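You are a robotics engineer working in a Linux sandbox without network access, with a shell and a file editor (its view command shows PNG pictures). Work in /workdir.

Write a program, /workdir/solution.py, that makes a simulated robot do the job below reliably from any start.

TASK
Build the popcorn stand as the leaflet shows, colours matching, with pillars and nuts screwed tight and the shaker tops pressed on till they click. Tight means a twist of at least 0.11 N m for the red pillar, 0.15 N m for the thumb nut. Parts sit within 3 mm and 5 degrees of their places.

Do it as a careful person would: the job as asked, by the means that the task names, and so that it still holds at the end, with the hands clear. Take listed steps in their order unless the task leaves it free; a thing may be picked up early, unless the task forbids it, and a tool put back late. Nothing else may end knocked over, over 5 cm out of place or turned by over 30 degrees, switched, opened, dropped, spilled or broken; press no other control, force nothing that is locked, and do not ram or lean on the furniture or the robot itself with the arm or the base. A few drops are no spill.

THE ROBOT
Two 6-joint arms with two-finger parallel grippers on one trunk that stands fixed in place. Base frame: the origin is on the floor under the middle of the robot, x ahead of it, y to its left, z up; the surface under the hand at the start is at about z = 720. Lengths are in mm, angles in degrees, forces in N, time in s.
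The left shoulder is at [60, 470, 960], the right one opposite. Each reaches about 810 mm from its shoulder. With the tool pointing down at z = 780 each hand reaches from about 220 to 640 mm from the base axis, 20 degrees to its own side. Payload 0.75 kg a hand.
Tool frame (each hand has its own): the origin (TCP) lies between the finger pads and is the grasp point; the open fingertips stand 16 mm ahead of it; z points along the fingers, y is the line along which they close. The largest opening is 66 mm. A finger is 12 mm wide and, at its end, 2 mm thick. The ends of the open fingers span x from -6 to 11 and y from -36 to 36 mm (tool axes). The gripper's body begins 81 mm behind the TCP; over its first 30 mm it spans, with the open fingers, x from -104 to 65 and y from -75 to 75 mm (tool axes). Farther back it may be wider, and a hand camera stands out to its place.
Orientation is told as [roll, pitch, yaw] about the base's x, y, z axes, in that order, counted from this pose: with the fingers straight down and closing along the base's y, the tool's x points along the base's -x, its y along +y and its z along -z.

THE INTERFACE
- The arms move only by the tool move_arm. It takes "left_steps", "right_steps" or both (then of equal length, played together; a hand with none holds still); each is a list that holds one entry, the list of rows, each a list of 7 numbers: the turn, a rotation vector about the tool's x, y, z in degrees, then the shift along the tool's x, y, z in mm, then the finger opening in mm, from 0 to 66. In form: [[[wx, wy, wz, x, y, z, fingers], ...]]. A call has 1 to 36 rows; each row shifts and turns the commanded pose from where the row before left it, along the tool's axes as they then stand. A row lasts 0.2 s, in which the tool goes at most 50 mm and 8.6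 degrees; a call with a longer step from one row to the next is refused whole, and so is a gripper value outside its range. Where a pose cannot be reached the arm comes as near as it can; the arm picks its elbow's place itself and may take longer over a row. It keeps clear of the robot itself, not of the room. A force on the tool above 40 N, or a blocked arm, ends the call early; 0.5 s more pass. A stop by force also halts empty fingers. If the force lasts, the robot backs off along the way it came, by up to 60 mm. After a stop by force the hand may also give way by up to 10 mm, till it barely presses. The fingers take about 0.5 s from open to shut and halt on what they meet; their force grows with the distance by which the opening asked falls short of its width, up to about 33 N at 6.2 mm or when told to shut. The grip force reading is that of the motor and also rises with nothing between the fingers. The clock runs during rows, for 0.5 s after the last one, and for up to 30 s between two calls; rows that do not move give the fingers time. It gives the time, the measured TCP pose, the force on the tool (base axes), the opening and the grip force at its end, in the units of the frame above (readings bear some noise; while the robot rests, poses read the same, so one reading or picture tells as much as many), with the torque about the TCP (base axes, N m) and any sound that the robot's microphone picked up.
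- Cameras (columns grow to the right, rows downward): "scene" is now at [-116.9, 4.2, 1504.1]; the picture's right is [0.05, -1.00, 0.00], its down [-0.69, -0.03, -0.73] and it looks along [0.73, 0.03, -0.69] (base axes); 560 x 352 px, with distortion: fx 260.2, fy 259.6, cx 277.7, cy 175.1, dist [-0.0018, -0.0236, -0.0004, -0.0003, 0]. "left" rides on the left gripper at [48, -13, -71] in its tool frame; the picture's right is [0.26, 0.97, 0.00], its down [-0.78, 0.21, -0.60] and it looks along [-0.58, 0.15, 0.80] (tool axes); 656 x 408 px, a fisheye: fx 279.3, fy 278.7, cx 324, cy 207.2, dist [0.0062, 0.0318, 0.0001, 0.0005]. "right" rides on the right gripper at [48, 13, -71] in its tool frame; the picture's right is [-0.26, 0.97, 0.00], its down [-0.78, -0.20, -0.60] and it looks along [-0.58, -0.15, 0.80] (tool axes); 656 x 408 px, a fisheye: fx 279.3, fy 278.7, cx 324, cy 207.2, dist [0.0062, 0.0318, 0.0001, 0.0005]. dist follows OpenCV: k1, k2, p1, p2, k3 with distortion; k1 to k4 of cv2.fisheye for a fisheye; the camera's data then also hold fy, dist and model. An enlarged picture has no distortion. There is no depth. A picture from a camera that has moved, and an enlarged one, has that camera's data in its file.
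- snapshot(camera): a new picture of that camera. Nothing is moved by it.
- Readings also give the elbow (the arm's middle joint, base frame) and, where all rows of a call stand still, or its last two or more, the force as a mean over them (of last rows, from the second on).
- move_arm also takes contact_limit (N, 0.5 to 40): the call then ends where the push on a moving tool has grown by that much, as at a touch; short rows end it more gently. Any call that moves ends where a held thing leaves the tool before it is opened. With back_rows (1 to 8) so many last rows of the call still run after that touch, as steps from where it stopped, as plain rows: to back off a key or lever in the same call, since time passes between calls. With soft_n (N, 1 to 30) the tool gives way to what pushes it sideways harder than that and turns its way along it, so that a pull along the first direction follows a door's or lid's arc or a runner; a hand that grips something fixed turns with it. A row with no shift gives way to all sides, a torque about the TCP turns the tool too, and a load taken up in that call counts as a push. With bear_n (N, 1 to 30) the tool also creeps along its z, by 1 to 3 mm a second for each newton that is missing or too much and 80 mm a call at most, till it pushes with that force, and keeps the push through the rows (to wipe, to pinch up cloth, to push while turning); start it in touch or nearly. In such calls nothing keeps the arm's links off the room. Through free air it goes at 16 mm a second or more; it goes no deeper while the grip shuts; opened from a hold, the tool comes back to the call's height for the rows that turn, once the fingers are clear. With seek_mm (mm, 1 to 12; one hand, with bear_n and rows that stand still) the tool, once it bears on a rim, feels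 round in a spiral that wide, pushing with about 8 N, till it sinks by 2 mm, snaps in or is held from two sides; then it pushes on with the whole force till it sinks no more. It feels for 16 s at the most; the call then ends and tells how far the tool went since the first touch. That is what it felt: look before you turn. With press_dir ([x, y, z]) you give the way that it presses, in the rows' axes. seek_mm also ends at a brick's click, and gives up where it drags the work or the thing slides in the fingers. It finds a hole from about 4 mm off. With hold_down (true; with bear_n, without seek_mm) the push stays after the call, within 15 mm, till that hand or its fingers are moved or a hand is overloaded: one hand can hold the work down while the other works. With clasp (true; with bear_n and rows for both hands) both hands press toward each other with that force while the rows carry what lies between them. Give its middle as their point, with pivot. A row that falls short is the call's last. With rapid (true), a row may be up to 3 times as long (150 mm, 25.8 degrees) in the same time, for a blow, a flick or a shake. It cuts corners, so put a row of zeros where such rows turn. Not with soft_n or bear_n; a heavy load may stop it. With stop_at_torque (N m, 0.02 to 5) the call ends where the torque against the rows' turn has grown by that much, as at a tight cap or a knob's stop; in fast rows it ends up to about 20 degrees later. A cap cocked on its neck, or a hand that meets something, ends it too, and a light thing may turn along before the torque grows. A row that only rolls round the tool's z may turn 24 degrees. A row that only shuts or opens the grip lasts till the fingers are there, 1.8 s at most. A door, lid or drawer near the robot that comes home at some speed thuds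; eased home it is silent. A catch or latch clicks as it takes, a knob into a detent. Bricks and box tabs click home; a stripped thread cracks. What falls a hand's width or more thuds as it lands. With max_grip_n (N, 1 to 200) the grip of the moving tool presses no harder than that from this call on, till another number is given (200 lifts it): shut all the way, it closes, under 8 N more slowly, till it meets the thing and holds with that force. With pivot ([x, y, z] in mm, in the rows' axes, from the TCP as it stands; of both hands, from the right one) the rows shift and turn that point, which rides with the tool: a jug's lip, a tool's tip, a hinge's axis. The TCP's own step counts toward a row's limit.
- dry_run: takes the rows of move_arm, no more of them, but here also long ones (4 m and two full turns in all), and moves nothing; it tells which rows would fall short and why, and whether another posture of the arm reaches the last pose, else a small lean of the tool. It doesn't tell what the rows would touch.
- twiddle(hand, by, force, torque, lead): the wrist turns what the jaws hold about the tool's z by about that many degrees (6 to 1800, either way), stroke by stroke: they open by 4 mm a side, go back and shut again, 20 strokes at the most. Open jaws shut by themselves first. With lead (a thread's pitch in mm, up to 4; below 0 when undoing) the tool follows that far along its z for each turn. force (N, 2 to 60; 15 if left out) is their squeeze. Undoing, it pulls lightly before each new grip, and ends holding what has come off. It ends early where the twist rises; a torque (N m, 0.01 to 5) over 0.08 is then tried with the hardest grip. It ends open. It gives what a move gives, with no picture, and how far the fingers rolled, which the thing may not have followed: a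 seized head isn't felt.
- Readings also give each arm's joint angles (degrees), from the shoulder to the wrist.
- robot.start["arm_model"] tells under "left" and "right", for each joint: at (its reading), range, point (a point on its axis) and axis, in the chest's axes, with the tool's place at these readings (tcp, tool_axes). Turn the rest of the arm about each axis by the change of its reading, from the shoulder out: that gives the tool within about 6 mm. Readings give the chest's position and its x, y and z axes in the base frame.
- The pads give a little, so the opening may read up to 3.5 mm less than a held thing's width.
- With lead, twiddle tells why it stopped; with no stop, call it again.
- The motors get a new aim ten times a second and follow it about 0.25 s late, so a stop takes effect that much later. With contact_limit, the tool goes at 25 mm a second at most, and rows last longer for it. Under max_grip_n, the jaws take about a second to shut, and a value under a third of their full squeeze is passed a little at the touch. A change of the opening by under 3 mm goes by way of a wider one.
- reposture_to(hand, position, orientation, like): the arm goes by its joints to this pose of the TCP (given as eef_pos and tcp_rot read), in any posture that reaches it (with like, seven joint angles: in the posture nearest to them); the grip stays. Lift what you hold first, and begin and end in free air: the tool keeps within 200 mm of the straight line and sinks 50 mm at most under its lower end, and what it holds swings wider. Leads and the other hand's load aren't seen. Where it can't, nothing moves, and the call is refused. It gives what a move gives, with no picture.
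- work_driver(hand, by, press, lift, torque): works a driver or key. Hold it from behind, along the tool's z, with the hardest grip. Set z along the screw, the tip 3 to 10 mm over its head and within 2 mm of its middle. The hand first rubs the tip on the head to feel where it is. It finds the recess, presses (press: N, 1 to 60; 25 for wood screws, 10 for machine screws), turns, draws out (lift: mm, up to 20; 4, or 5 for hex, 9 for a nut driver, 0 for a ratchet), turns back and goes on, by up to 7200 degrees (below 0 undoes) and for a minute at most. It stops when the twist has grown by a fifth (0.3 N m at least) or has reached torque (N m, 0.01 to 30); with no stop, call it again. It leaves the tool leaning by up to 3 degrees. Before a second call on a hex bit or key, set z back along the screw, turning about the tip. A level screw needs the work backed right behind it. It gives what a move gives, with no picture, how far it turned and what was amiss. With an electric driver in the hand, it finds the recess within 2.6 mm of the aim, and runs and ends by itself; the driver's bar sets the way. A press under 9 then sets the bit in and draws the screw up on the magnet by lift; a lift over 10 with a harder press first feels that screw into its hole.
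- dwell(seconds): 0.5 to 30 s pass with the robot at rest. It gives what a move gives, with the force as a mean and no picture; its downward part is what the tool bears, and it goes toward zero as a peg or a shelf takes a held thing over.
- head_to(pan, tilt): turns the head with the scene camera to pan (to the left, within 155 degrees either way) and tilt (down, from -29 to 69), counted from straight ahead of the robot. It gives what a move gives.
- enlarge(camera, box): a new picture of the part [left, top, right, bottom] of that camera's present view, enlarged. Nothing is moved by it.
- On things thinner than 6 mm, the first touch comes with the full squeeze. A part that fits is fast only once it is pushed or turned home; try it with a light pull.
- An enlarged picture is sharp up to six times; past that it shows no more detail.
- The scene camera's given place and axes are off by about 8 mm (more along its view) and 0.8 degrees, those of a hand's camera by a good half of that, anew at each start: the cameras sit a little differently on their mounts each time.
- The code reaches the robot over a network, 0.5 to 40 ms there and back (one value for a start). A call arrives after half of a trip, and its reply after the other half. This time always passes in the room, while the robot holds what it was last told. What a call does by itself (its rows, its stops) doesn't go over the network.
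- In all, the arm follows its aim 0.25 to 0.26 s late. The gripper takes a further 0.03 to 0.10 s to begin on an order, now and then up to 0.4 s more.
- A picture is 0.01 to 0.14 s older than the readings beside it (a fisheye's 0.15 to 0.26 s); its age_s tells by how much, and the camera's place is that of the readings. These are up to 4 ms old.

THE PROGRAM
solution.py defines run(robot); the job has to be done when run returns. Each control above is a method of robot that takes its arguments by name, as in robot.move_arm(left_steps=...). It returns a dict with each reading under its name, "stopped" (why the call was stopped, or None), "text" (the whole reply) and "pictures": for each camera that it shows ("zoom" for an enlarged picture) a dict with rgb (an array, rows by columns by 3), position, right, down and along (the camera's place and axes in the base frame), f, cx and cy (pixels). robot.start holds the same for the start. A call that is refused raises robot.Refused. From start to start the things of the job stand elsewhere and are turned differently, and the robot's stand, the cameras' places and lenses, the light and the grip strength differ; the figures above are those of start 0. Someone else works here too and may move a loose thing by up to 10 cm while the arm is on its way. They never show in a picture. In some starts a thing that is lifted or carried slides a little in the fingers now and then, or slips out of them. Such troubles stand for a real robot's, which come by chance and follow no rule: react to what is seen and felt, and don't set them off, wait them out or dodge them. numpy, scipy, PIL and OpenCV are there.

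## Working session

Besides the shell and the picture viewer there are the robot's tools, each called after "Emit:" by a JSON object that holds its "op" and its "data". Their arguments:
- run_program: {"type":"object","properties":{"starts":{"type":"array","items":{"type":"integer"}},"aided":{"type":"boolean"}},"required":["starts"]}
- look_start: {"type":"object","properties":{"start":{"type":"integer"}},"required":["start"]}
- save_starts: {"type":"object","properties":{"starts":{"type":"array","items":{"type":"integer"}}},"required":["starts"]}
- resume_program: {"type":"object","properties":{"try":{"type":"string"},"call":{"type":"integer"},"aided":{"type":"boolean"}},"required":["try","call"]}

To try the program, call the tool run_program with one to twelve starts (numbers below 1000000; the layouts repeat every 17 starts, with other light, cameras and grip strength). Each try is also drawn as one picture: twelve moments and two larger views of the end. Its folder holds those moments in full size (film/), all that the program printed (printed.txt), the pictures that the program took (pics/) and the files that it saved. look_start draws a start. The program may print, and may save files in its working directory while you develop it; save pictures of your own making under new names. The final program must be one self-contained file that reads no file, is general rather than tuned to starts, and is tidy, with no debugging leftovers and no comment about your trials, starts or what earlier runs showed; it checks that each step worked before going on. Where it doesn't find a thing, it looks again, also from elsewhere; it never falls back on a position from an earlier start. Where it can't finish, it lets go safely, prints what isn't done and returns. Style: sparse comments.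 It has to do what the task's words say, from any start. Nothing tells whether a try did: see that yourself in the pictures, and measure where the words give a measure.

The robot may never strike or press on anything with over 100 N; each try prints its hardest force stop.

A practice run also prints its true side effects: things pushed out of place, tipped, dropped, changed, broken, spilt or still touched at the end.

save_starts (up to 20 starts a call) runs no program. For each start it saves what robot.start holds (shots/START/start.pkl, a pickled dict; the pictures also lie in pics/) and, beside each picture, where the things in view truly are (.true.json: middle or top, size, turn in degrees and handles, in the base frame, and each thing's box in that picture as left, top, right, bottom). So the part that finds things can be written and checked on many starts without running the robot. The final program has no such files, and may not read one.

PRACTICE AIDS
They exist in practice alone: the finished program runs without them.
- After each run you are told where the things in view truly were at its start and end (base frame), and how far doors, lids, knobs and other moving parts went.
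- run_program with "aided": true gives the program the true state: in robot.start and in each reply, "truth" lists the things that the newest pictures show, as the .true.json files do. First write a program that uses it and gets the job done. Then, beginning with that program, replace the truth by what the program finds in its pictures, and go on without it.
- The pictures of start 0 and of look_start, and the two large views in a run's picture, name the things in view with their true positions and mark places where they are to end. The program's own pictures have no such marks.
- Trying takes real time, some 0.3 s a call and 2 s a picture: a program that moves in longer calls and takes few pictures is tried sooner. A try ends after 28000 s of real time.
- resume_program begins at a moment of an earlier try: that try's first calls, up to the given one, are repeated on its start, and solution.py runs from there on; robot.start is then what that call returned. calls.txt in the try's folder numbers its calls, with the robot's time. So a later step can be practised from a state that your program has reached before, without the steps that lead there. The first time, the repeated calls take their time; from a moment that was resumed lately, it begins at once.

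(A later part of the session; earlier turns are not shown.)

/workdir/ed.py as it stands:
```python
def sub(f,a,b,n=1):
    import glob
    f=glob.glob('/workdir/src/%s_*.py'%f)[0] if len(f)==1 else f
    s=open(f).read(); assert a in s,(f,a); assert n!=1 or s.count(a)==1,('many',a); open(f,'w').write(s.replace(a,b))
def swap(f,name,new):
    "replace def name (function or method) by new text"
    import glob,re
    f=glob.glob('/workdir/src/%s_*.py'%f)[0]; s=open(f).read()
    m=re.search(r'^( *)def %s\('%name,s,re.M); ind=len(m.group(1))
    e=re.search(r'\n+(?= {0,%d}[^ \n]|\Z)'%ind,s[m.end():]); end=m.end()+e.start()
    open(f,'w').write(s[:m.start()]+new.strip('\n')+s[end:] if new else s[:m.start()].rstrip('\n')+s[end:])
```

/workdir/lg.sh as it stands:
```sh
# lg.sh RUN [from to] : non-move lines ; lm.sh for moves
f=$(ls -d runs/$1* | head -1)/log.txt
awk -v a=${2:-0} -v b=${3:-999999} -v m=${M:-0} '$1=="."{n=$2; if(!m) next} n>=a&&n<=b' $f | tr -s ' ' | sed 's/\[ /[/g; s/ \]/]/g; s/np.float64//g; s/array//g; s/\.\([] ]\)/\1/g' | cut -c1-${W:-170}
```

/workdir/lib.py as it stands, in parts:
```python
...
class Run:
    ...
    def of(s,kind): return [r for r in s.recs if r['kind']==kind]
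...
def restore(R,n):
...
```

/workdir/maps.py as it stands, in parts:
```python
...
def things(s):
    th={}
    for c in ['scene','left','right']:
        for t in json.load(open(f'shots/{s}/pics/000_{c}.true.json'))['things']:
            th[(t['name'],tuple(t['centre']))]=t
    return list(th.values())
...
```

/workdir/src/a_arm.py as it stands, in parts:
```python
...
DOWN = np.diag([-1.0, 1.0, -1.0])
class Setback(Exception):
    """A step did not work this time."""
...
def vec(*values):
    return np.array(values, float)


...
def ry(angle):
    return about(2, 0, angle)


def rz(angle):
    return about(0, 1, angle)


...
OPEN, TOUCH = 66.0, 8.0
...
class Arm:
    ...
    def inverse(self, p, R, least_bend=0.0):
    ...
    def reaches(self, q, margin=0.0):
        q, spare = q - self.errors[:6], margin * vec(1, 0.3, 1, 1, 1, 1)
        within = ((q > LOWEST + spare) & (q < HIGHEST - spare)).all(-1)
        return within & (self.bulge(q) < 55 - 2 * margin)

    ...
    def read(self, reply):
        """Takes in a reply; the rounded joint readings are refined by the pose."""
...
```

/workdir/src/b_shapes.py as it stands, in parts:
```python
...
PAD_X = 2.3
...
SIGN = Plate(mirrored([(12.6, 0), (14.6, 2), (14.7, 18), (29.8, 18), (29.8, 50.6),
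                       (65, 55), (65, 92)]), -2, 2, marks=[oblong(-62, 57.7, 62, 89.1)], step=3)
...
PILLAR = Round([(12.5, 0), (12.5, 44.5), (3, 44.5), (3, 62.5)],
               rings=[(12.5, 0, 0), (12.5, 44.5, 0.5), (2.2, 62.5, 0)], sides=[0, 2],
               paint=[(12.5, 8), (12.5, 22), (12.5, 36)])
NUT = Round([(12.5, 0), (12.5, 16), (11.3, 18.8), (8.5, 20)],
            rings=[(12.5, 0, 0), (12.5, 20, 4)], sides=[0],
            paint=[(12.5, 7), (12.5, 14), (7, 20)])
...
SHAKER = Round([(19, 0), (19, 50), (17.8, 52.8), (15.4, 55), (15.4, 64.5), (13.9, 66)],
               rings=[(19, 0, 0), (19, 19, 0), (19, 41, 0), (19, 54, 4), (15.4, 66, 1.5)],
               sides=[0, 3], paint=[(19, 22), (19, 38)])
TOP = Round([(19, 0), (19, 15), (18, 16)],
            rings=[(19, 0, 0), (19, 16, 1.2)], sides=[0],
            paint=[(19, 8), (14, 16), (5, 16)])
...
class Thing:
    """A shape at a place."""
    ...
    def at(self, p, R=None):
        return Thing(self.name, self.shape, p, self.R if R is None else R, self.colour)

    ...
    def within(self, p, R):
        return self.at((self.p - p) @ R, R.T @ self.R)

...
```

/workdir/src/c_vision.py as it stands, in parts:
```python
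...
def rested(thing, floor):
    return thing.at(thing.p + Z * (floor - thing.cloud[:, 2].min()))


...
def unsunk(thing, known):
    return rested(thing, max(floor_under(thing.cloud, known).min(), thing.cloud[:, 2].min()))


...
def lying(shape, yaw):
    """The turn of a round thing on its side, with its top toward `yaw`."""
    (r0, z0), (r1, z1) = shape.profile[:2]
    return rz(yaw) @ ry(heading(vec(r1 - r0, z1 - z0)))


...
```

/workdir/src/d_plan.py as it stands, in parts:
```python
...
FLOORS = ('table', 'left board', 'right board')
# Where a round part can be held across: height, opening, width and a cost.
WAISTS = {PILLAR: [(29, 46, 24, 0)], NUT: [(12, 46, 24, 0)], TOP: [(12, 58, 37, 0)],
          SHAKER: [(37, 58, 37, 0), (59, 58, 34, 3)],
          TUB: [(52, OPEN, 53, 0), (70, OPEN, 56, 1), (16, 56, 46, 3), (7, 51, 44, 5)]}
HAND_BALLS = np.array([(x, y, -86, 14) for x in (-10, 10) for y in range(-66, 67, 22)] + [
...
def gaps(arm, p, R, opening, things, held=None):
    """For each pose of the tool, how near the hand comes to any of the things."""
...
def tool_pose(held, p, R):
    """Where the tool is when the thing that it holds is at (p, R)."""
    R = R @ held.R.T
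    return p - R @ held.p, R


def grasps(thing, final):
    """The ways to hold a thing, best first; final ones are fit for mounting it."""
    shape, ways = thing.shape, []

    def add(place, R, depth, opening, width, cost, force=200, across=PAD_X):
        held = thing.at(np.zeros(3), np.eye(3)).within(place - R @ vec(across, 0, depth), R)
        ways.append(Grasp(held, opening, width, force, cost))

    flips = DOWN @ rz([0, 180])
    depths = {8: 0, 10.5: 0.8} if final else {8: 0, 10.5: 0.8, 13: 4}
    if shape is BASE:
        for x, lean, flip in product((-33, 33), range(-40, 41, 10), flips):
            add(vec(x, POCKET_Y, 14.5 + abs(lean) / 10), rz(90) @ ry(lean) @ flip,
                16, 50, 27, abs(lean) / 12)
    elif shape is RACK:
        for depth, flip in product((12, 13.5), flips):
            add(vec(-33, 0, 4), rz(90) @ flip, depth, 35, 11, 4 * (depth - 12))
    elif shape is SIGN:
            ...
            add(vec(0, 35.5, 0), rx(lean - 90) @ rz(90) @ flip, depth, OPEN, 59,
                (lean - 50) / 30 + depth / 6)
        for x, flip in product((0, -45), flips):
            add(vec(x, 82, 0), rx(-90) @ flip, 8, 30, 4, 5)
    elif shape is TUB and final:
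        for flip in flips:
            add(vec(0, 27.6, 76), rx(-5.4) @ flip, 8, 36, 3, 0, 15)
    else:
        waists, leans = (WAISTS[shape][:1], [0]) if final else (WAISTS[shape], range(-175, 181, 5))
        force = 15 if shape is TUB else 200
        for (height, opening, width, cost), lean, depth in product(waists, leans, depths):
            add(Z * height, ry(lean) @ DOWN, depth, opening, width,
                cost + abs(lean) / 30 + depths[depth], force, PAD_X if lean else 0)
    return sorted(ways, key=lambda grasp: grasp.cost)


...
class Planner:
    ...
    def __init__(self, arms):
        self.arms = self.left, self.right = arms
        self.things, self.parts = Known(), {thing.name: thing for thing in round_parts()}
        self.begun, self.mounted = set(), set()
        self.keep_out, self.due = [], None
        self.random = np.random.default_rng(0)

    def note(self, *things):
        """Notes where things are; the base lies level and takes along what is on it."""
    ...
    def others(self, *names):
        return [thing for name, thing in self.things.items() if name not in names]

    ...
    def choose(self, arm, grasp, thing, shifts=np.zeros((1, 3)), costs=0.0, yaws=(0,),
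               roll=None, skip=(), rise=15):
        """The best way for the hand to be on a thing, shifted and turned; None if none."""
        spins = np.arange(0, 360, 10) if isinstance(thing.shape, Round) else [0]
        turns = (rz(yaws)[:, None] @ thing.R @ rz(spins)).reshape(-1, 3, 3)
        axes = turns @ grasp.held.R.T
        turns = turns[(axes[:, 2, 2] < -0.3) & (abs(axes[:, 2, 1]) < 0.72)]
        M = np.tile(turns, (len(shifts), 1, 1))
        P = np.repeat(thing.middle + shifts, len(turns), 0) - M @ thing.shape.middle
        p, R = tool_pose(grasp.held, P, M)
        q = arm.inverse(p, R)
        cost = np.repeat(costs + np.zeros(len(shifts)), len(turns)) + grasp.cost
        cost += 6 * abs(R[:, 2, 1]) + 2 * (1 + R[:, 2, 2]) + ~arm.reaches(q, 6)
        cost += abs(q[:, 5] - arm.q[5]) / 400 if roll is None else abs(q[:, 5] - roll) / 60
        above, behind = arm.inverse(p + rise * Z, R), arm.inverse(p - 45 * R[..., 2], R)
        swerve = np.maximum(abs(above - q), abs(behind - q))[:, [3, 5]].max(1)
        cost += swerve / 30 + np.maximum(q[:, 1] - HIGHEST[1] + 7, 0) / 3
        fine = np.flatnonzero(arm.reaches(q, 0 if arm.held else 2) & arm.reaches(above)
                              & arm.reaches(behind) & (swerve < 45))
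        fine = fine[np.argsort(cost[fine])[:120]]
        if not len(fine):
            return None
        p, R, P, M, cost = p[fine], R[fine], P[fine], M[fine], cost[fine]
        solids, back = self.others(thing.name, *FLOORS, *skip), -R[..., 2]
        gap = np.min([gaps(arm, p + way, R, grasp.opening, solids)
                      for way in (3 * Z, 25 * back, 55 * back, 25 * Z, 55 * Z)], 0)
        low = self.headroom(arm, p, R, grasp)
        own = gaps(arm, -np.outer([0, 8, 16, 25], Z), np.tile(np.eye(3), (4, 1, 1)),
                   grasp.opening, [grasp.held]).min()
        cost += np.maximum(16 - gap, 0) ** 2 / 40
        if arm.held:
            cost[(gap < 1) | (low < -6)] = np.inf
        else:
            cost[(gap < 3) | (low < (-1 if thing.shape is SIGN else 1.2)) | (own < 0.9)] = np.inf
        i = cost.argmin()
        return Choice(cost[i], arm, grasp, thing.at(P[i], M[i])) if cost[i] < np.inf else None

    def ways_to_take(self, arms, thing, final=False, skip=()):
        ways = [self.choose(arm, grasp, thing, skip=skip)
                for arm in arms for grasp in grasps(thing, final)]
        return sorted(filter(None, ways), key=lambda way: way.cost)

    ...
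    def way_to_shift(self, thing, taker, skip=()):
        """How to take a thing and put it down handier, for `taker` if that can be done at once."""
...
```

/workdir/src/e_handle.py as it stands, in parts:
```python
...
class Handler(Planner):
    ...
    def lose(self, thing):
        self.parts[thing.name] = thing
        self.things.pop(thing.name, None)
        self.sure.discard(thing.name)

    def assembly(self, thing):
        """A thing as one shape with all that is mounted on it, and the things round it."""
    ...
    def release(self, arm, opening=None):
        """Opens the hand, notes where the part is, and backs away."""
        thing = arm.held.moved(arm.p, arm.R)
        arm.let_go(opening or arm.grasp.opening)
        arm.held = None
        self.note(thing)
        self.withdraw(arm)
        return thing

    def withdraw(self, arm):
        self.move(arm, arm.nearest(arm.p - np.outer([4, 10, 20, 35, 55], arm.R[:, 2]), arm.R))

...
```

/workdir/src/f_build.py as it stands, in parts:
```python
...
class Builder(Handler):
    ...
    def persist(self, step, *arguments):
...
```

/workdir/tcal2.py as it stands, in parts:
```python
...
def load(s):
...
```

```bash
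cd /workdir && export OMP_NUM_THREADS=1 && grep END runs/057*/log.txt && python - <<'E'
from ed import *
sub('d','''WAISTS = {PILLAR: [(29, 46, 24, 0)], NUT: [(12, 46, 24, 0)], TOP: [(12, 58, 37, 0)],
          SHAKER: [(37, 58, 37, 0), (59, 58, 34, 3)],
''','''WAISTS = {PILLAR: [(29, 46, 24, 0), (38, 38, 24, RISKY), (10, 38, 24, RISKY)],
          NUT: [(12, 46, 24, 0), (15, 38, 24, RISKY)],
          TOP: [(12, 58, 37, 0), (13.5, 50, 37, RISKY)],
          SHAKER: [(37, 58, 37, 0), (59, 58, 34, 3), (15, 50, 37, RISKY)],
''')
sub('d','''# Where a round part can be held across: height, opening, width and a cost.
''','''# Grips of this cost are a last resort.
RISKY = 6
# Where a round part can be held across: height, opening, width and a cost.
''')
sub('d','''def grasps(thing, final):''','''def grasps(thing, final, daring=False):''')
sub('d','''{8: 0, 10.5: 0.8, 13: 4}''','''{8: 0, 10.5: 0.8, 13: 4, 14.5: RISKY}''')
sub('d','''            add(Z * height, ry(lean) @ DOWN, depth, opening, width,
                cost + abs(lean) / 30 + depths[depth], force, PAD_X if lean else 0)''','''            if daring or max(cost, depths[depth]) < RISKY:
                add(Z * height, ry(lean) @ DOWN, depth, opening, width,
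                    cost + abs(lean) / 30 + depths[depth], force, PAD_X if lean else 0)''')
sub('d','''        self.begun, self.mounted = set(), set()''','''        self.begun, self.mounted, self.awkward = set(), set(), set()''')
sub('d','''               roll=None, skip=(), rise=15):''','''               roll=None, skip=(), rise=15, daring=False):''')
sub('d','''np.arange(0, 360, 10) if isinstance''','''np.arange(0, 360, 3 if daring else 10) if isinstance''')
sub('d','''arm.reaches(q, 0 if arm.held else 2) & arm.reaches(above)''','''arm.reaches(q, 0 if arm.held else 2 - daring) & arm.reaches(above)''')
sub('d','''        ways = [self.choose(arm, grasp, thing, skip=skip)
                for arm in arms for grasp in grasps(thing, final)]''','''        daring = thing.name in self.awkward
        ways = [self.choose(arm, grasp, thing, skip=skip, daring=daring)
                for arm in arms for grasp in grasps(thing, final, daring)]''')
sub('e','''        self.sure.discard(thing.name)
        raise Setback(f'the {thing.name} cannot be reached')''','''        self.sure.discard(thing.name)
        self.awkward.add(thing.name)
        raise Setback(f'the {thing.name} cannot be reached')''')
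sub('e','''        arm.held = None
        self.note(thing)
        self.withdraw(arm)''','''        arm.held = None
        self.note(thing)
        self.awkward.discard(thing.name)
        self.withdraw(arm)''')
E
cat > t9.py <<'E'
from lib import *
R=Run('057_start1128')
S=[s for s in R.of('state') if s['step'][-1]=='sign'][0]
B=restore(R,S['n']); A=B.left
B.begun.discard('right nut'); B.mounted.discard('right nut'); B.due='right nut'
th=B.things['right nut']=B.things['right nut'].at(vec(750,251,720),np.eye(3))
B.awkward={'right nut','right pillar'}
t=time.time(); w=B.way_to_shift(th,B.right); print(time.time()-t, w and (w[0].cost,w[1].thing.middle))
B.begun=B.mounted={'left pillar'}; [B.things.pop(k) for k in ('rack','left nut')]; B.due='right pillar'
pl=rested(Thing('right pillar',PILLAR,vec(0,0,0),lying(PILLAR,231),'red'),720); pl=pl.at(pl.p+(vec(186,-221,0)-pl.middle)*[1,1,0]); B.note(pl)
t=time.time(); w=B.way_to_shift(pl,B.right); print(time.time()-t, w and (w[0].arm.side,w[0].cost,w[1].thing.middle,w[1].thing.tilt))
E
python t9.py
cat > test_far.txt <<'E'
def test(B):
    B.begun.discard('right nut'); B.mounted.discard('right nut'); B.fast.discard('right nut'); B.sure=set(); B.due='right nut'
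    B.note(B.things['base'].at(vec(315,-32,720),rz(-92)), B.things['right nut'].at(vec(750,251,720),np.eye(3)))
    for A in B.arms: A.read(B.robot.dwell(seconds=0.5)); A.opening=OPEN
    B.persist(B.shift,'right nut',B.right)
E
python build.py dev most=5 from=057_start1128:sign test=test_far.txt
```

```text
runs/057_start1123/log.txt:END 1342 1665.3 1803 MB 314 cpu 127
runs/057_start1128/log.txt:END 1443 1751.7 1885 MB 314 cpu 160
1.423701286315918 (np.float64(16.137356513960636), array([490., -95., 730.]))
10.167005062103271 ('right', np.float64(19.687947614792527), array([ 535. , -335. ,  741.5]), np.float64(90.0))
resume at call 832
2346 lines
```

Emit:
{"op": "resume_program", "data": {"try": "056_start1128", "call": 658, "aided": true}}

```text
start 1128: the program ran to its end; ended at 908 s after 2 calls; force stops 0; side effects: none; picture: runs/058_start1128/film.png
truly, at the start (base frame, mm): popcorn stand base middle [450.0, 17.0, 736.0], turned 180.0 degrees; tub rack middle [558.0, 295.0, 749.0], turned -90.0 degrees; popcorn sign middle [658.0, 295.0, 775.0], turned -90.0 degrees; blue striped popcorn tub middle [639.0, -195.0, 772.0], turned -93.0 degrees; salt shaker middle [366.0, -127.0, 753.0], turned -133.0 degrees; yellow striped popcorn tub middle [299.0, -349.0, 763.0], turned 86.0 degrees; cheese shaker middle [646.0, -355.0, 762.0], turned 138.0 degrees; red striped popcorn tub middle [480.0, -420.0, 772.0], turned 82.0 degrees; chilli shaker middle [786.0, -308.0, 753.0], turned -41.0 degrees; red pillar middle [478.0, 176.0, 760.0], turned 173.0 degrees; thumb nut middle [417.0, 460.0, 730.0], turned 39.0 degrees; red pillar middle [640.0, 133.0, 751.0], turned -56.0 degrees; blue shaker top middle [651.0, -500.0, 728.0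], turned 71.0 degrees; yellow shaker top middle [650.0, -77.0, 728.0], turned -167.0 degrees; red shaker top middle [344.0, -244.0, 728.0], turned -142.0 degrees; grey parts board middle [550.0, 295.0, 733.0], turned -90.0 degrees
truly, at the end (base frame, mm): popcorn stand base middle [315.0, -32.0, 736.0], turned -92.0 degrees; tub rack middle [345.0, -33.0, 788.0], turned -93.0 degrees; popcorn sign middle [322.0, 282.0, 722.0], turned -120.0 degrees; blue striped popcorn tub middle [639.0, -195.0, 772.0], turned -93.0 degrees; salt shaker middle [447.0, -301.0, 762.0], turned -153.0 degrees; yellow striped popcorn tub middle [299.0, -349.0, 763.0], turned 86.0 degrees; cheese shaker middle [646.0, -355.0, 762.0], turned 138.0 degrees; red striped popcorn tub middle [480.0, -420.0, 772.0], turned 82.0 degrees; chilli shaker middle [786.0, -308.0, 753.0], turned -41.0 degrees; red pillar middle [343.0, 86.0, 771.0], turned -100.0 degrees; thumb nut middle [343.0, 86.0, 802.0], turned 82.0 degrees; red pillar middle [332.0, -152.0, 771.0], turned 51.0 degrees; thumb nut middle [750.0, 251.0, 730.0], turned 132.0 degrees; blue shaker top middle [651.0, -500.0, 728.0], turned 71.0 degrees; yellow shaker top middle [650.0, -77.0, 728.0], turned -167.0 degrees; red shaker top middle [344.0, -244.0, 728.0], turned -142.0 degrees
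 "solution.py", line 2274, in rec
    def rec(kind, **k): pickle.dump(pack(dict(k, kind=kind, n=G['n'])), REC); REC.flush()
                        ~~~~~~~~~~~^^^^^^^^^^^^^^^^^^^^^^^^^^^^^^^^^^^^^^^^^
_pickle.PicklingError: Can't pickle <class '<run_path>.Arm'>: import of module '<run_path>' failed

t 907.5 []
```

```bash
cd /workdir && export OMP_NUM_THREADS=1 && sed -i "s/    B.persist(B.shift,'right nut',B.right)/    def shift(name): return B.shift(name,B.right)\n    B.persist(shift,'right nut')/" test_far.txt && cat test_far.txt && python build.py dev most=3 from=057_start1128:sign test=test_far.txt
```

```text
def test(B):
    B.begun.discard('right nut'); B.mounted.discard('right nut'); B.fast.discard('right nut'); B.sure=set(); B.due='right nut'
    B.note(B.things['base'].at(vec(315,-32,720),rz(-92)), B.things['right nut'].at(vec(750,251,720),np.eye(3)))
    for A in B.arms: A.read(B.robot.dwell(seconds=0.5)); A.opening=OPEN
    def shift(name): return B.shift(name,B.right)
    B.persist(shift,'right nut')
resume at call 832
2347 lines
```

Emit:
{"op": "resume_program", "data": {"try": "056_start1128", "call": 658, "aided": true}}

```text
start 1128: the program ran to its end; ended at 922 s after 19 calls; force stops 0; side effects: none; picture: runs/059_start1128/film.png
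truly, at the start (base frame, mm): popcorn stand base middle [450.0, 17.0, 736.0], turned 180.0 degrees; tub rack middle [558.0, 295.0, 749.0], turned -90.0 degrees; popcorn sign middle [658.0, 295.0, 775.0], turned -90.0 degrees; blue striped popcorn tub middle [639.0, -195.0, 772.0], turned -93.0 degrees; salt shaker middle [366.0, -127.0, 753.0], turned -133.0 degrees; yellow striped popcorn tub middle [299.0, -349.0, 763.0], turned 86.0 degrees; cheese shaker middle [646.0, -355.0, 762.0], turned 138.0 degrees; red striped popcorn tub middle [480.0, -420.0, 772.0], turned 82.0 degrees; chilli shaker middle [786.0, -308.0, 753.0], turned -41.0 degrees; red pillar middle [478.0, 176.0, 760.0], turned 173.0 degrees; thumb nut middle [417.0, 460.0, 730.0], turned 39.0 degrees; red pillar middle [640.0, 133.0, 751.0], turned -56.0 degrees; blue shaker top middle [651.0, -500.0, 728.0], turned 71.0 degrees; yellow shaker top middle [650.0, -77.0, 728.0], turned -167.0 degrees; red shaker top middle [344.0, -244.0, 728.0], turned -142.0 degrees; grey parts board middle [550.0, 295.0, 733.0], turned -90.0 degrees
truly, at the end (base frame, mm): popcorn stand base middle [315.0, -32.0, 736.0], turned -92.0 degrees; tub rack middle [345.0, -33.0, 788.0], turned -93.0 degrees; popcorn sign middle [322.0, 282.0, 722.0], turned -120.0 degrees; blue striped popcorn tub middle [639.0, -195.0, 772.0], turned -93.0 degrees; salt shaker middle [447.0, -301.0, 762.0], turned -153.0 degrees; yellow striped popcorn tub middle [299.0, -349.0, 763.0], turned 86.0 degrees; cheese shaker middle [646.0, -355.0, 762.0], turned 138.0 degrees; red striped popcorn tub middle [480.0, -420.0, 772.0], turned 82.0 degrees; chilli shaker middle [786.0, -308.0, 753.0], turned -41.0 degrees; red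 pillar middle [343.0, 86.0, 771.0], turned -100.0 degrees; thumb nut middle [343.0, 86.0, 802.0], turned 82.0 degrees; red pillar middle [332.0, -152.0, 771.0], turned 51.0 degrees; thumb nut middle [750.0, 251.0, 730.0], turned 132.0 degrees; blue shaker top middle [651.0, -500.0, 728.0], turned 71.0 degrees; yellow shaker top middle [650.0, -77.0, 728.0], turned -167.0 degrees; red shaker top middle [344.0, -244.0, 728.0], turned -142.0 degrees
t 921.6 ['838 the right nut cannot be reached', '843 the right nut cannot be reached', '847 the right nut cannot be reached', '851 the right nut cannot be reached']
```

```bash
cd /workdir; M=1 W=150 bash lg.sh 059 | grep -v -E " look<|travel<" | head -70
```

```text
STEP 834 t 907.5 real 3 shift right nut
 fit 838 spot right nut 0.90 d [3.4 -2.9 0.6] r [0.1 0 -0] ERR [3.4 -2.9 0.6] tilt 0
 spot 838 right nut 0.90 [753.4 248.1 730.6] tilt 0 ERR [3.4 -2.9 0.6] tilt 0
 shift right nut None
SETBACK 838 the right nut cannot be reached
STEP 838 t 909.9 real 7 shift right nut
 fit 843 spot right nut 0.95 d [-0.2 -0.1 0.1] r [0.1 0 -0] ERR [3.2 -3 0.6] tilt 0
 spot 843 right nut 0.95 [753.2 248 730.6] tilt 0 ERR [3.2 -3 0.6] tilt 0
 shift right nut None
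SETBACK 843 the right nut cannot be reached
STEP 843 t 913.7 real 13 shift right nut
 fit 847 spot right nut 0.95 d [-0 0.1 -0.1] r [-0.1 -0.1 -0] ERR [3.2 -2.9 0.5] tilt 0
 spot 847 right nut 0.95 [753.2 248.1 730.5] tilt 0 ERR [3.2 -2.9 0.5] tilt 0
 shift right nut None
SETBACK 847 the right nut cannot be reached
STEP 847 t 917.8 real 19 shift right nut
 fit 851 spot right nut 0.95 d [0.4 -0.1 0.6] r [0.1 0.1 0] ERR [3.6 -3 1.1] tilt 0
 spot 851 right nut 0.95 [753.6 248 731.1] tilt 0 ERR [3.6 -3 1.1] tilt 0
 shift right nut None
SETBACK 851 the right nut cannot be reached
END 851 921.6 25 MB 170 cpu 5
```

```bash
cd /workdir && export OMP_NUM_THREADS=1 && cat > t9.py <<'E'
from lib import *
R=Run('057_start1128')
S=[s for s in R.of('state') if s['step'][-1]=='sign'][0]
B=restore(R,S['n']); A=B.left
B.begun.discard('right nut'); B.mounted.discard('right nut'); B.due='right nut'
th=B.things['right nut']=B.things['right nut'].at(vec(753.4,248,720.6),np.eye(3))
rows=[]
for h,lean,depth,op,ac in product((15,16),np.arange(-60,-35,2.5),(14.5,15.5),(38,),(PAD_X,5)):
    Rg=ry(lean)@DOWN; held=th.at(np.zeros(3),np.eye(3)).within(Z*h-Rg@vec(ac,0,depth),Rg)
    M=th.R@rz(np.arange(0,360,3)); P=th.middle-M@th.shape.middle; p,Rr=tool_pose(held,P,M); q=A.inverse(p,Rr)
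    for mg in (1,0):
      ok=np.flatnonzero(A.reaches(q,mg))
      if not len(ok): continue
      g=np.array([gaps(A,p[ok]+3*Z*(o.name not in FLOORS),Rr[ok],op,[o]) for o in B.others(th.name)])
      for i,j in enumerate(ok): rows.append((g[:,i].min().round(1),B.others(th.name)[g[:,i].argmin()].name,h,depth,ac,mg,lean,Rr[j,:,2].round(2),q[j].round(1)))
rows.sort(key=lambda r:-r[0]); seen=set()
for r in rows:
    if r[2:6] not in seen: seen.add(r[2:6]); print(*r)
st=pickle.load(open('/workdir/runs/025_start46/d.pkl','rb'))['start']['arm_model']['left']
print([j['range'] for j in (st['joints'] if 'joints' in st else [])] or list(st)[:9])
E
python t9.py
```

```text
8.1 holder 16 15.5 5 0 -50.0 [ 0.76 -0.08 -0.64] [-20.9  69.6  45.7  37.   19.1 -45.2]
7.4 holder 15 15.5 5 0 -50.0 [ 0.76 -0.08 -0.64] [-20.9  69.8  45.6  37.1  19.1 -45.3]
7.3 holder 16 15.5 2.3 0 -47.5 [ 0.73 -0.12 -0.68] [-20.   69.7  44.5  24.   20.3 -30.1]
7.2 holder 16 15.5 2.3 1 -50.0 [ 0.76 -0.08 -0.64] [-21.   69.4  46.6  38.3  18.6 -46.5]
6.6 holder 15 15.5 2.3 0 -50.0 [ 0.76 -0.08 -0.64] [-21.   69.6  46.5  38.4  18.6 -46.6]
6.6 holder 16 14.5 2.3 0 -50.0 [ 0.76 -0.08 -0.64] [-20.9  69.7  46.1  37.9  18.8 -46.1]
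5.6 holder 16 15.5 5 1 -47.5 [ 0.71 -0.19 -0.68] [-18.4  69.3  44.8   7.9  18.4  -9.8]
4.8 holder 15 15.5 5 1 -52.5 [ 0.79 -0.08 -0.61] [-21.1  69.1  48.5  48.7  16.  -56.9]
4.8 holder 16 14.5 5 0 -47.5 [ 0.71 -0.19 -0.68] [-18.4  69.7  44.3   7.8  18.6  -9.7]
4.7 holder 16 14.5 5 1 -52.5 [ 0.79 -0.08 -0.61] [-21.1  69.3  48.1  48.   16.1 -56.1]
4.3 holder 15 15.5 2.3 1 -47.5 [ 0.72 -0.15 -0.68] [-19.2  69.4  45.3  16.8  18.6 -20.9]
4.2 holder 15 14.5 5 1 -52.5 [ 0.79 -0.08 -0.61] [-21.1  69.4  48.   48.1  16.1 -56.3]
4.2 holder 15 14.5 5 0 -52.5 [ 0.79 -0.08 -0.61] [-21.1  69.4  48.   48.1  16.1 -56.3]
4.1 left board 16 14.5 2.3 1 -52.5 [ 0.79 -0.08 -0.61] [-21.1  69.1  48.8  49.7  15.7 -57.9]
3.5 holder 15 14.5 2.3 0 -47.5 [ 0.72 -0.15 -0.68] [-19.2  69.7  44.7  16.6  18.8 -20.7]
3.1 left board 15 14.5 2.3 1 -52.5 [ 0.79 -0.08 -0.61] [-21.1  69.3  48.7  49.8  15.7 -58. ]
['at', 'range', 'point', 'axis', 'slides', 'tcp', 'tool_axes']
```

```bash
cd /workdir && export OMP_NUM_THREADS=1 && python - <<'E'
from ed import *
sub('d','(15, 38, 24, RISKY)','(15.5, 38, 24, RISKY)')
sub('d','arm.reaches(q, 0 if arm.held else 2 - daring)','arm.reaches(q, 0 if arm.held or daring else 2)')
sub('d','''        waists, leans = (WAISTS[shape][:1], [0]) if final else (WAISTS[shape], range(-175, 181, 5))
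''','''        waists = WAISTS[shape][:1] if final else WAISTS[shape]
        leans = [0] if final else np.arange(-175, 181, 2.5 if daring else 5)
''')
E
python build.py dev most=3 from=057_start1128:sign test=test_far.txt
```

```text
resume at call 832
2348 lines
```

Emit:
{"op": "resume_program", "data": {"try": "056_start1128", "call": 658, "aided": true}}

```text
start 1128: the program ran to its end; ended at 941 s after 25 calls; force stops 0; side effects: none; picture: runs/060_start1128/film.png
truly, at the start (base frame, mm): popcorn stand base middle [450.0, 17.0, 736.0], turned 180.0 degrees; tub rack middle [558.0, 295.0, 749.0], turned -90.0 degrees; popcorn sign middle [658.0, 295.0, 775.0], turned -90.0 degrees; blue striped popcorn tub middle [639.0, -195.0, 772.0], turned -93.0 degrees; salt shaker middle [366.0, -127.0, 753.0], turned -133.0 degrees; yellow striped popcorn tub middle [299.0, -349.0, 763.0], turned 86.0 degrees; cheese shaker middle [646.0, -355.0, 762.0], turned 138.0 degrees; red striped popcorn tub middle [480.0, -420.0, 772.0], turned 82.0 degrees; chilli shaker middle [786.0, -308.0, 753.0], turned -41.0 degrees; red pillar middle [478.0, 176.0, 760.0], turned 173.0 degrees; thumb nut middle [417.0, 460.0, 730.0], turned 39.0 degrees; red pillar middle [640.0, 133.0, 751.0], turned -56.0 degrees; blue shaker top middle [651.0, -500.0, 728.0], turned 71.0 degrees; yellow shaker top middle [650.0, -77.0, 728.0], turned -167.0 degrees; red shaker top middle [344.0, -244.0, 728.0], turned -142.0 degrees; grey parts board middle [550.0, 295.0, 733.0], turned -90.0 degrees
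truly, at the end (base frame, mm): popcorn stand base middle [315.0, -32.0, 736.0], turned -92.0 degrees; tub rack middle [345.0, -33.0, 788.0], turned -93.0 degrees; popcorn sign middle [322.0, 282.0, 722.0], turned -120.0 degrees; blue striped popcorn tub middle [639.0, -195.0, 772.0], turned -93.0 degrees; salt shaker middle [447.0, -301.0, 762.0], turned -153.0 degrees; yellow striped popcorn tub middle [299.0, -349.0, 763.0], turned 86.0 degrees; cheese shaker middle [646.0, -355.0, 762.0], turned 138.0 degrees; red striped popcorn tub middle [480.0, -420.0, 772.0], turned 82.0 degrees; chilli shaker middle [786.0, -308.0, 753.0], turned -41.0 degrees; red pillar middle [343.0, 86.0, 771.0], turned -100.0 degrees; thumb nut middle [343.0, 86.0, 802.0], turned 82.0 degrees; red pillar middle [332.0, -152.0, 771.0], turned 51.0 degrees; thumb nut middle [750.0, 251.0, 730.0], turned 132.0 degrees; blue shaker top middle [651.0, -500.0, 728.0], turned 71.0 degrees; yellow shaker top middle [650.0, -77.0, 728.0], turned -167.0 degrees; red shaker top middle [344.0, -244.0, 728.0], turned -142.0 degrees
t 941.4 ['838 the right nut cannot be reached', '845 the right nut has to be taken another way', '845 the right nut cannot be reached', '857 the right nut has to be taken another way']
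```

```bash
cd /workdir; M=1 W=150 bash lg.sh 060 | grep -v -E " look<|travel<" | head -70
```

```text
STEP 834 t 907.5 real 2 shift right nut
 fit 838 spot right nut 0.90 d [3.4 -2.8 0.5] r [0.2 0 -0] ERR [3.4 -2.8 0.5] tilt 0
 spot 838 right nut 0.90 [753.4 248.2 730.5] tilt 0 ERR [3.4 -2.8 0.5] tilt 0
 shift right nut None
SETBACK 838 the right nut cannot be reached
STEP 838 t 909.9 real 7 shift right nut
 fit 842 spot right nut 0.96 d [-0.1 -0.1 0.2] r [0.3 -0 -0] ERR [3.3 -3 0.7] tilt 0
 spot 842 right nut 0.96 [753.3 248 730.7] tilt 0 ERR [3.3 -3 0.7] tilt 0
 shift right nut ('left', (21.0), ([475., -80., 730]), 0)
 fit 845 grip right nut 0.83 d [1.7 0 -2] r [-0.1 0 -0] ERR [5 -3 -1.3] tilt 0
SETBACK 845 the right nut has to be taken another way
STEP 845 t 921.5 real 23 shift right nut
 shift right nut None
SETBACK 845 the right nut cannot be reached
STEP 845 t 921.5 real 25 shift right nut
 fit 849 spot right nut 0.94 d [-1.4 -0.2 0.2] r [0.1 0 0] ERR [3.6 -3.1 0.2] tilt 0
 spot 849 right nut 0.94 [753.6 247.9 730.2] tilt 0 ERR [3.6 -3.1 0.2] tilt 0
 shift right nut ('left', (22.1), ([460., 490., 730]), 0)
 fit 853 grip right nut 0.76 d [1.2 0.2 -1.9] r [-0.1 -0 -0] ERR [4.8 -2.9 -1.7] tilt 0
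  854 l slide<grip 3 t 939.9 p [724.1 255.6 769.3] z [41.4 -9.2] q6 -25 F [-11.5 5.2 3.8] T [-0.06 -0.16 -0.1] w 65.9 0.0 
 fit 857 grip right nut 0.87 d [0.2 -0.5 0.1] r [-0.1 -0.5 0] ERR [5 -3.3 -1.7] tilt 0
SETBACK 857 the right nut has to be taken another way
END 857 941.4 49 MB 167 cpu 9
```

```bash
cd /workdir && export OMP_NUM_THREADS=1 && python - <<'E'
from ed import *
sub('d','''            cost[(gap < 3) | (low < (-1 if thing.shape is SIGN else 1.2)) | (own < 0.9)] = np.inf
''','''            lowest = -1 if daring or thing.shape is SIGN else 1.2
            cost[(gap < (0 if daring else 3)) | (low < lowest) | (own < 0.9)] = np.inf
''')
E
cat > t9.py <<'E'
from lib import *
R=Run('057_start1128')
S=[s for s in R.of('state') if s['step'][-1]=='sign'][0]
B=restore(R,S['n']); A=B.left
B.begun.discard('right nut'); B.mounted.discard('right nut'); B.due='right nut'; B.awkward={'right nut'}
for p in ((753.4,248,720.6),(755,248,718.4),(757,248,718.4)):
    th=B.things['right nut']=unsunk(B.things['right nut'].at(vec(*p),np.eye(3)),B.others('right nut'))
    ws=B.ways_to_take([A],th); print(th.p,[(round(w.cost,1),A.inverse(*tool_pose(w.grasp.held,w.thing.p,w.thing.R))[1].round(1)) for w in ws])
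E
python t9.py | sed 's/np.float64//g'
```

```text
[753.4 248.  720.6] [((17.4), (69.7)), ((18.5), (69.7)), ((20.8), (69.8)), ((21.0), (69.7)), ((21.5), (69.7)), ((21.5), (69.7)), ((22.3), (69.2))]
[755. 248. 720.] [((23.1), (69.7)), ((23.6), (69.8))]
[757. 248. 720.] []
```

```bash
cd /workdir && export OMP_NUM_THREADS=1 && python build.py dev most=5 from=057_start1128:sign test=test_far.txt
```

```text
resume at call 832
2349 lines
```

Emit:
{"op": "resume_program", "data": {"try": "056_start1128", "call": 658, "aided": true}}

```text
start 1128: the program ran to its end; ended at 960 s after 45 calls; force stops 0; side effects: none; picture: runs/061_start1128/film.png
truly, at the start (base frame, mm): popcorn stand base middle [450.0, 17.0, 736.0], turned 180.0 degrees; tub rack middle [558.0, 295.0, 749.0], turned -90.0 degrees; popcorn sign middle [658.0, 295.0, 775.0], turned -90.0 degrees; blue striped popcorn tub middle [639.0, -195.0, 772.0], turned -93.0 degrees; salt shaker middle [366.0, -127.0, 753.0], turned -133.0 degrees; yellow striped popcorn tub middle [299.0, -349.0, 763.0], turned 86.0 degrees; cheese shaker middle [646.0, -355.0, 762.0], turned 138.0 degrees; red striped popcorn tub middle [480.0, -420.0, 772.0], turned 82.0 degrees; chilli shaker middle [786.0, -308.0, 753.0], turned -41.0 degrees; red pillar middle [478.0, 176.0, 760.0], turned 173.0 degrees; thumb nut middle [417.0, 460.0, 730.0], turned 39.0 degrees; red pillar middle [640.0, 133.0, 751.0], turned -56.0 degrees; blue shaker top middle [651.0, -500.0, 728.0], turned 71.0 degrees; yellow shaker top middle [650.0, -77.0, 728.0], turned -167.0 degrees; red shaker top middle [344.0, -244.0, 728.0], turned -142.0 degrees; grey parts board middle [550.0, 295.0, 733.0], turned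 -90.0 degrees
truly, at the end (base frame, mm): popcorn stand base middle [315.0, -32.0, 736.0], turned -92.0 degrees; tub rack middle [345.0, -33.0, 788.0], turned -93.0 degrees; popcorn sign middle [322.0, 282.0, 722.0], turned -120.0 degrees; blue striped popcorn tub middle [639.0, -195.0, 772.0], turned -93.0 degrees; salt shaker middle [447.0, -301.0, 762.0], turned -153.0 degrees; yellow striped popcorn tub middle [299.0, -349.0, 763.0], turned 86.0 degrees; cheese shaker middle [646.0, -355.0, 762.0], turned 138.0 degrees; red striped popcorn tub middle [480.0, -420.0, 772.0], turned 82.0 degrees; chilli shaker middle [786.0, -308.0, 753.0], turned -41.0 degrees; red pillar middle [343.0, 86.0, 771.0], turned -100.0 degrees; thumb nut middle [343.0, 86.0, 802.0], turned 82.0 degrees; red pillar middle [332.0, -152.0, 771.0], turned 51.0 degrees; thumb nut middle [487.0, -84.0, 730.0], turned 61.0 degrees; blue shaker top middle [651.0, -500.0, 728.0], turned 71.0 degrees; yellow shaker top middle [650.0, -77.0, 728.0], turned -167.0 degrees; red shaker top middle [344.0, -244.0, 728.0], turned -142.0 degrees
t 960.2 ['838 the right nut cannot be reached', '849 the right nut has to be taken another way']
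```

```bash
cd /workdir; M=1 W=150 bash lg.sh 061 | grep -v -E " look<|travel<" | head -70
```

```text
STEP 834 t 907.5 real 3 shift right nut
 fit 838 spot right nut 0.90 d [3.4 -2.8 0.5] r [0.2 0 -0] ERR [3.4 -2.8 0.5] tilt 0
 spot 838 right nut 0.90 [753.4 248.2 730.5] tilt 0 ERR [3.4 -2.8 0.5] tilt 0
 shift right nut None
SETBACK 838 the right nut cannot be reached
STEP 838 t 909.9 real 7 shift right nut
 fit 843 spot right nut 0.95 d [-0.2 -0.2 0] r [0 0 0] ERR [3.2 -3 0.6] tilt 0
 spot 843 right nut 0.95 [753.2 248 730.6] tilt 0 ERR [3.2 -3 0.6] tilt 0
 shift right nut ('left', (21.0), ([475., -80., 730]), 0)
 fit 846 grip right nut 0.76 d [1.4 0.3 -1.7] r [0 0.2 -0] ERR [4.6 -2.7 -1.2] tilt 0
  847 l slide<grip 3 t 923.9 p [722.2 250.5 767.6] z [43.8 -4.8] q6 -59 F [-10.1 5.2 5.8] T [-0.1 -0.13 -0.21] w 65.9 0.0 
 fit 849 grip right nut 0.85 d [0.5 -0.1 -0.1] r [0 -0.4 -0] ERR [5.1 -2.8 -1.3] tilt 0
SETBACK 849 the right nut has to be taken another way
STEP 849 t 924.6 real 28 shift right nut
 shift right nut ('left', (23.7), ([475., -80., 730]), 0)
 fit 853 grip right nut 0.81 d [0.3 -0.2 -1.8] r [-0.1 0.1 -0] ERR [5.5 -3 -1.8] tilt 0
  854 l slide<grip 3 t 931.0 p [723 252.8 767.7] z [43.4 -7] q6 -50 F [-8.8 5.5 4.7] T [-0.12 -0.14 -0.12] w 65.9 0.0 
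 fit 857 grip right nut 0.82 d [0.1 -0.1 0.5] r [-0.3 -0.5 -0] ERR [5.5 -3.1 -1.2] tilt 0
  858 l fingers<grip 2 t 933.7 p [724.3 252.9 769] z [43.7 -7] q6 -51 F [-2.1 1.5 2.4] T [0.08 0.16 0.13] w 38.1 0.1 
  859 l slide<grip 4 t 935.0 p [746.5 249 748.5] z [43.6 -6.8] q6 -38 F [-11.9 5.9 4.6] T [-0.09 -0.16 -0.1] w 38.1 0.1 
  860 l settle<grip 1 t 935.7 p [746.5 249.2 747.7] z [43.6 -6.8] q6 -38 F [-12.2 4.7 5.6] T [0.08 0.11 0.03] w 38.1 0.0 
  861 l settle<grip 1 t 936.4 p [746.1 249.4 745.3] z [43.5 -6.8] q6 -38 F [-10 5.4 5.8] T [0.1 0.19 0.1] w 38.1 0.1 
  862 l fingers<grip 2 t 937.5 p [746.5 249.2 745.6] z [43.6 -6.8] q6 -38 F [-12.9 6.7 4.8] T [-0.01 -0.06 -0.01] w 23.8 29.1 
  863 l lift<take 9 t 939.8 p [746.1 249.4 790.2] z [43.5 -6.9] q6 -33 F [15.3 -6.4 -7.9] T [-0.09 -0.24 -0.12] w 23.8 29.5 
 fit 866 check_hold right nut 0.79 d [0.8 -0.3 -0.5] r [-0.1 0.3 -0] ERR [5.7 -3.1 -2.1] tilt 0
 fit 866 check_hold right nut 0.79 d [1.7 -0.5 -2.3] r [1.5 9.8 0] ERR [6.6 -3.3 -3.9] tilt 0
 fit 869 check_hold right nut 0.49 d [0.2 0.5 -0.3] r [0.5 0.1 0] ERR [1.4 -5.1 -2.8] tilt 1
 fit 869 check_hold right nut 0.68 d [0.8 -6.6 -2.9] r [0 0.1 -0] ERR [2 -12.2 -5.5] tilt 1
 fit 869 spot yellow top 0.79 d [-0.6 1.1 -0.8] r [-0.5 -1 0] ERR [0.6 -2.8 -0.2] tilt 0
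 spot 869 yellow top 0.79 [650.6 -79.8 727.8] tilt 1 ERR [0.6 -2.8 -0.2] tilt 0
  871 l slide<put 3 t 949.3 p [487.5 -78.2 754.4] z [7.5 -43.4] q6 79 F [-8.7 7.1 4.8] T [0.07 0.16 -0.2] w 23.8 29.1 
  872 l lower<put 1 t 950.0 p [487.9 -78.3 751.3] z [7.9 -43.4] q6 79 F [-1.6 2 2.8] T [-0.03 0.17 -0.16] w 23.8 28.8 
  873 l lower<put 1 t 950.7 p [486.9 -79.2 748.7] z [7.8 -43.5] q6 79 F [-3.1 4.5 2.7] T [0.05 0.09 -0.17] w 23.8 29.3 
  874 l let_go<release 1 t 951.4 p [487 -78.8 748.1] z [7.8 -43.3] q6 79 F [-7.3 6.6 2.5] T [-0.06 -0.14 0.2] w 23.8 29.3 
  875 l fingers<let_go 2 t 953.4 p [487 -78.3 747.8] z [7.8 -43.2] q6 78 F [-7.8 6.2 3.3] T [-0.08 -0.1 0.22] w 37.8 0.1 
  876 l withdraw<release 6 t 955.1 p [477.4 -37.4 776.9] z [7.7 -42.9] q6 90 F [9.7 -9 -6.3] T [0.02 -0.03 -0.06] w 37.8 0.0 
STEP 876 t 955.1 real 72 retire
END 877 960.2 76 MB 175 cpu 8
```

```bash
cd /workdir && export OMP_NUM_THREADS=1 && python build.py final && python lint.py; awk 'length>100' solution.py; cp solution.py final_062.py; cp -r src src_bak_062; diff final_056.py solution.py | grep '^>'
```

```text
long lines []
2230 lines
unused def run
unused global run
> def pin_shows(pillar, view):
>     """How well a pillar's steel pin stands out from what is beside it; below 0 if it does not."""
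>     pin, eye = np.outer(np.arange(51, 62, 1.5), Z), pillar.local(view.eye)
>     across = np.outer([-6, -1.5, 0, 1.5, 6], unit(np.cross(Z, eye)))
>     pixels = view.project(pillar.place(pin[:, None] + across))
>     tones, red = sample(view.image, pixels), sample(view.colours['red'], pixels)
>     contrast = np.minimum(norm(tones - tones[:, :1]), norm(tones - tones[:, -1:])) * (1 - red)
>     seen = sample(view.mask, pixels).min(1) * PILLAR.shows(pin + 3.5 * unit(eye * [1, 1, 0]), eye)
>     return (seen * (np.minimum(contrast[:, 1:-1].mean(1), 0.35) - 0.12)).mean()
> 
> 
> def right_way_round(thing, views):
>     """Turns a lying pillar end for end if its pin shows at the other end."""
>     if thing.shape is not PILLAR or thing.tilt < 45:
>         return thing
>     other = thing.at(thing.place(PILLAR.profile[1, 1] * Z), thing.R @ rx(180))
>     odds = np.mean([pin_shows(other, view) - pin_shows(thing, view) for view in views])
>     return other if odds > 0.04 else thing
> 
> 
> # Grips of this cost are a last resort.
> RISKY = 6
> WAISTS = {PILLAR: [(29, 46, 24, 0), (38, 38, 24, RISKY), (10, 38, 24, RISKY)],
>           NUT: [(12, 46, 24, 0), (15.5, 38, 24, RISKY)],
>           TOP: [(12, 58, 37, 0), (13.5, 50, 37, RISKY)],
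>           SHAKER: [(37, 58, 37, 0), (59, 58, 34, 3), (15, 50, 37, RISKY)],
> def grasps(thing, final, daring=False):
>     depths = {8: 0, 10.5: 0.8} if final else {8: 0, 10.5: 0.8, 13: 4, 14.5: RISKY}
>         waists = WAISTS[shape][:1] if final else WAISTS[shape]
>         leans = [0] if final else np.arange(-175, 181, 2.5 if daring else 5)
>             if daring or max(cost, depths[depth]) < RISKY:
>                 add(Z * height, ry(lean) @ DOWN, depth, opening, width,
>                     cost + abs(lean) / 30 + depths[depth], force, PAD_X if lean else 0)
>         self.begun, self.mounted, self.awkward = set(), set(), set()
>                roll=None, skip=(), rise=15, daring=False):
>         spins = np.arange(0, 360, 3 if daring else 10) if isinstance(thing.shape, Round) else [0]
>         fine = np.flatnonzero(arm.reaches(q, 0 if arm.held or daring else 2) & arm.reaches(above)
>             lowest = -1 if daring or thing.shape is SIGN else 1.2
>             cost[(gap < (0 if daring else 3)) | (low < lowest) | (own < 0.9)] = np.inf
>         daring = thing.name in self.awkward
>         ways = [self.choose(arm, grasp, thing, skip=skip, daring=daring)
>                 for arm in arms for grasp in grasps(thing, final, daring)]
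>         found = right_way_round(thing.at(found.p, found.R), views)
>     def check_way(self, way, thing, views):
>         seen = right_way_round(thing, views)
>         if cramped or seen is not thing or not arm.reaches(arm.inverse(p[1], R[1]), -2):
>             self.note(unsunk(seen, self.others(thing.name)))
>             self.check_way(way, thing, views)
>         self.awkward.discard(thing.name)
>         self.awkward.add(thing.name)
```

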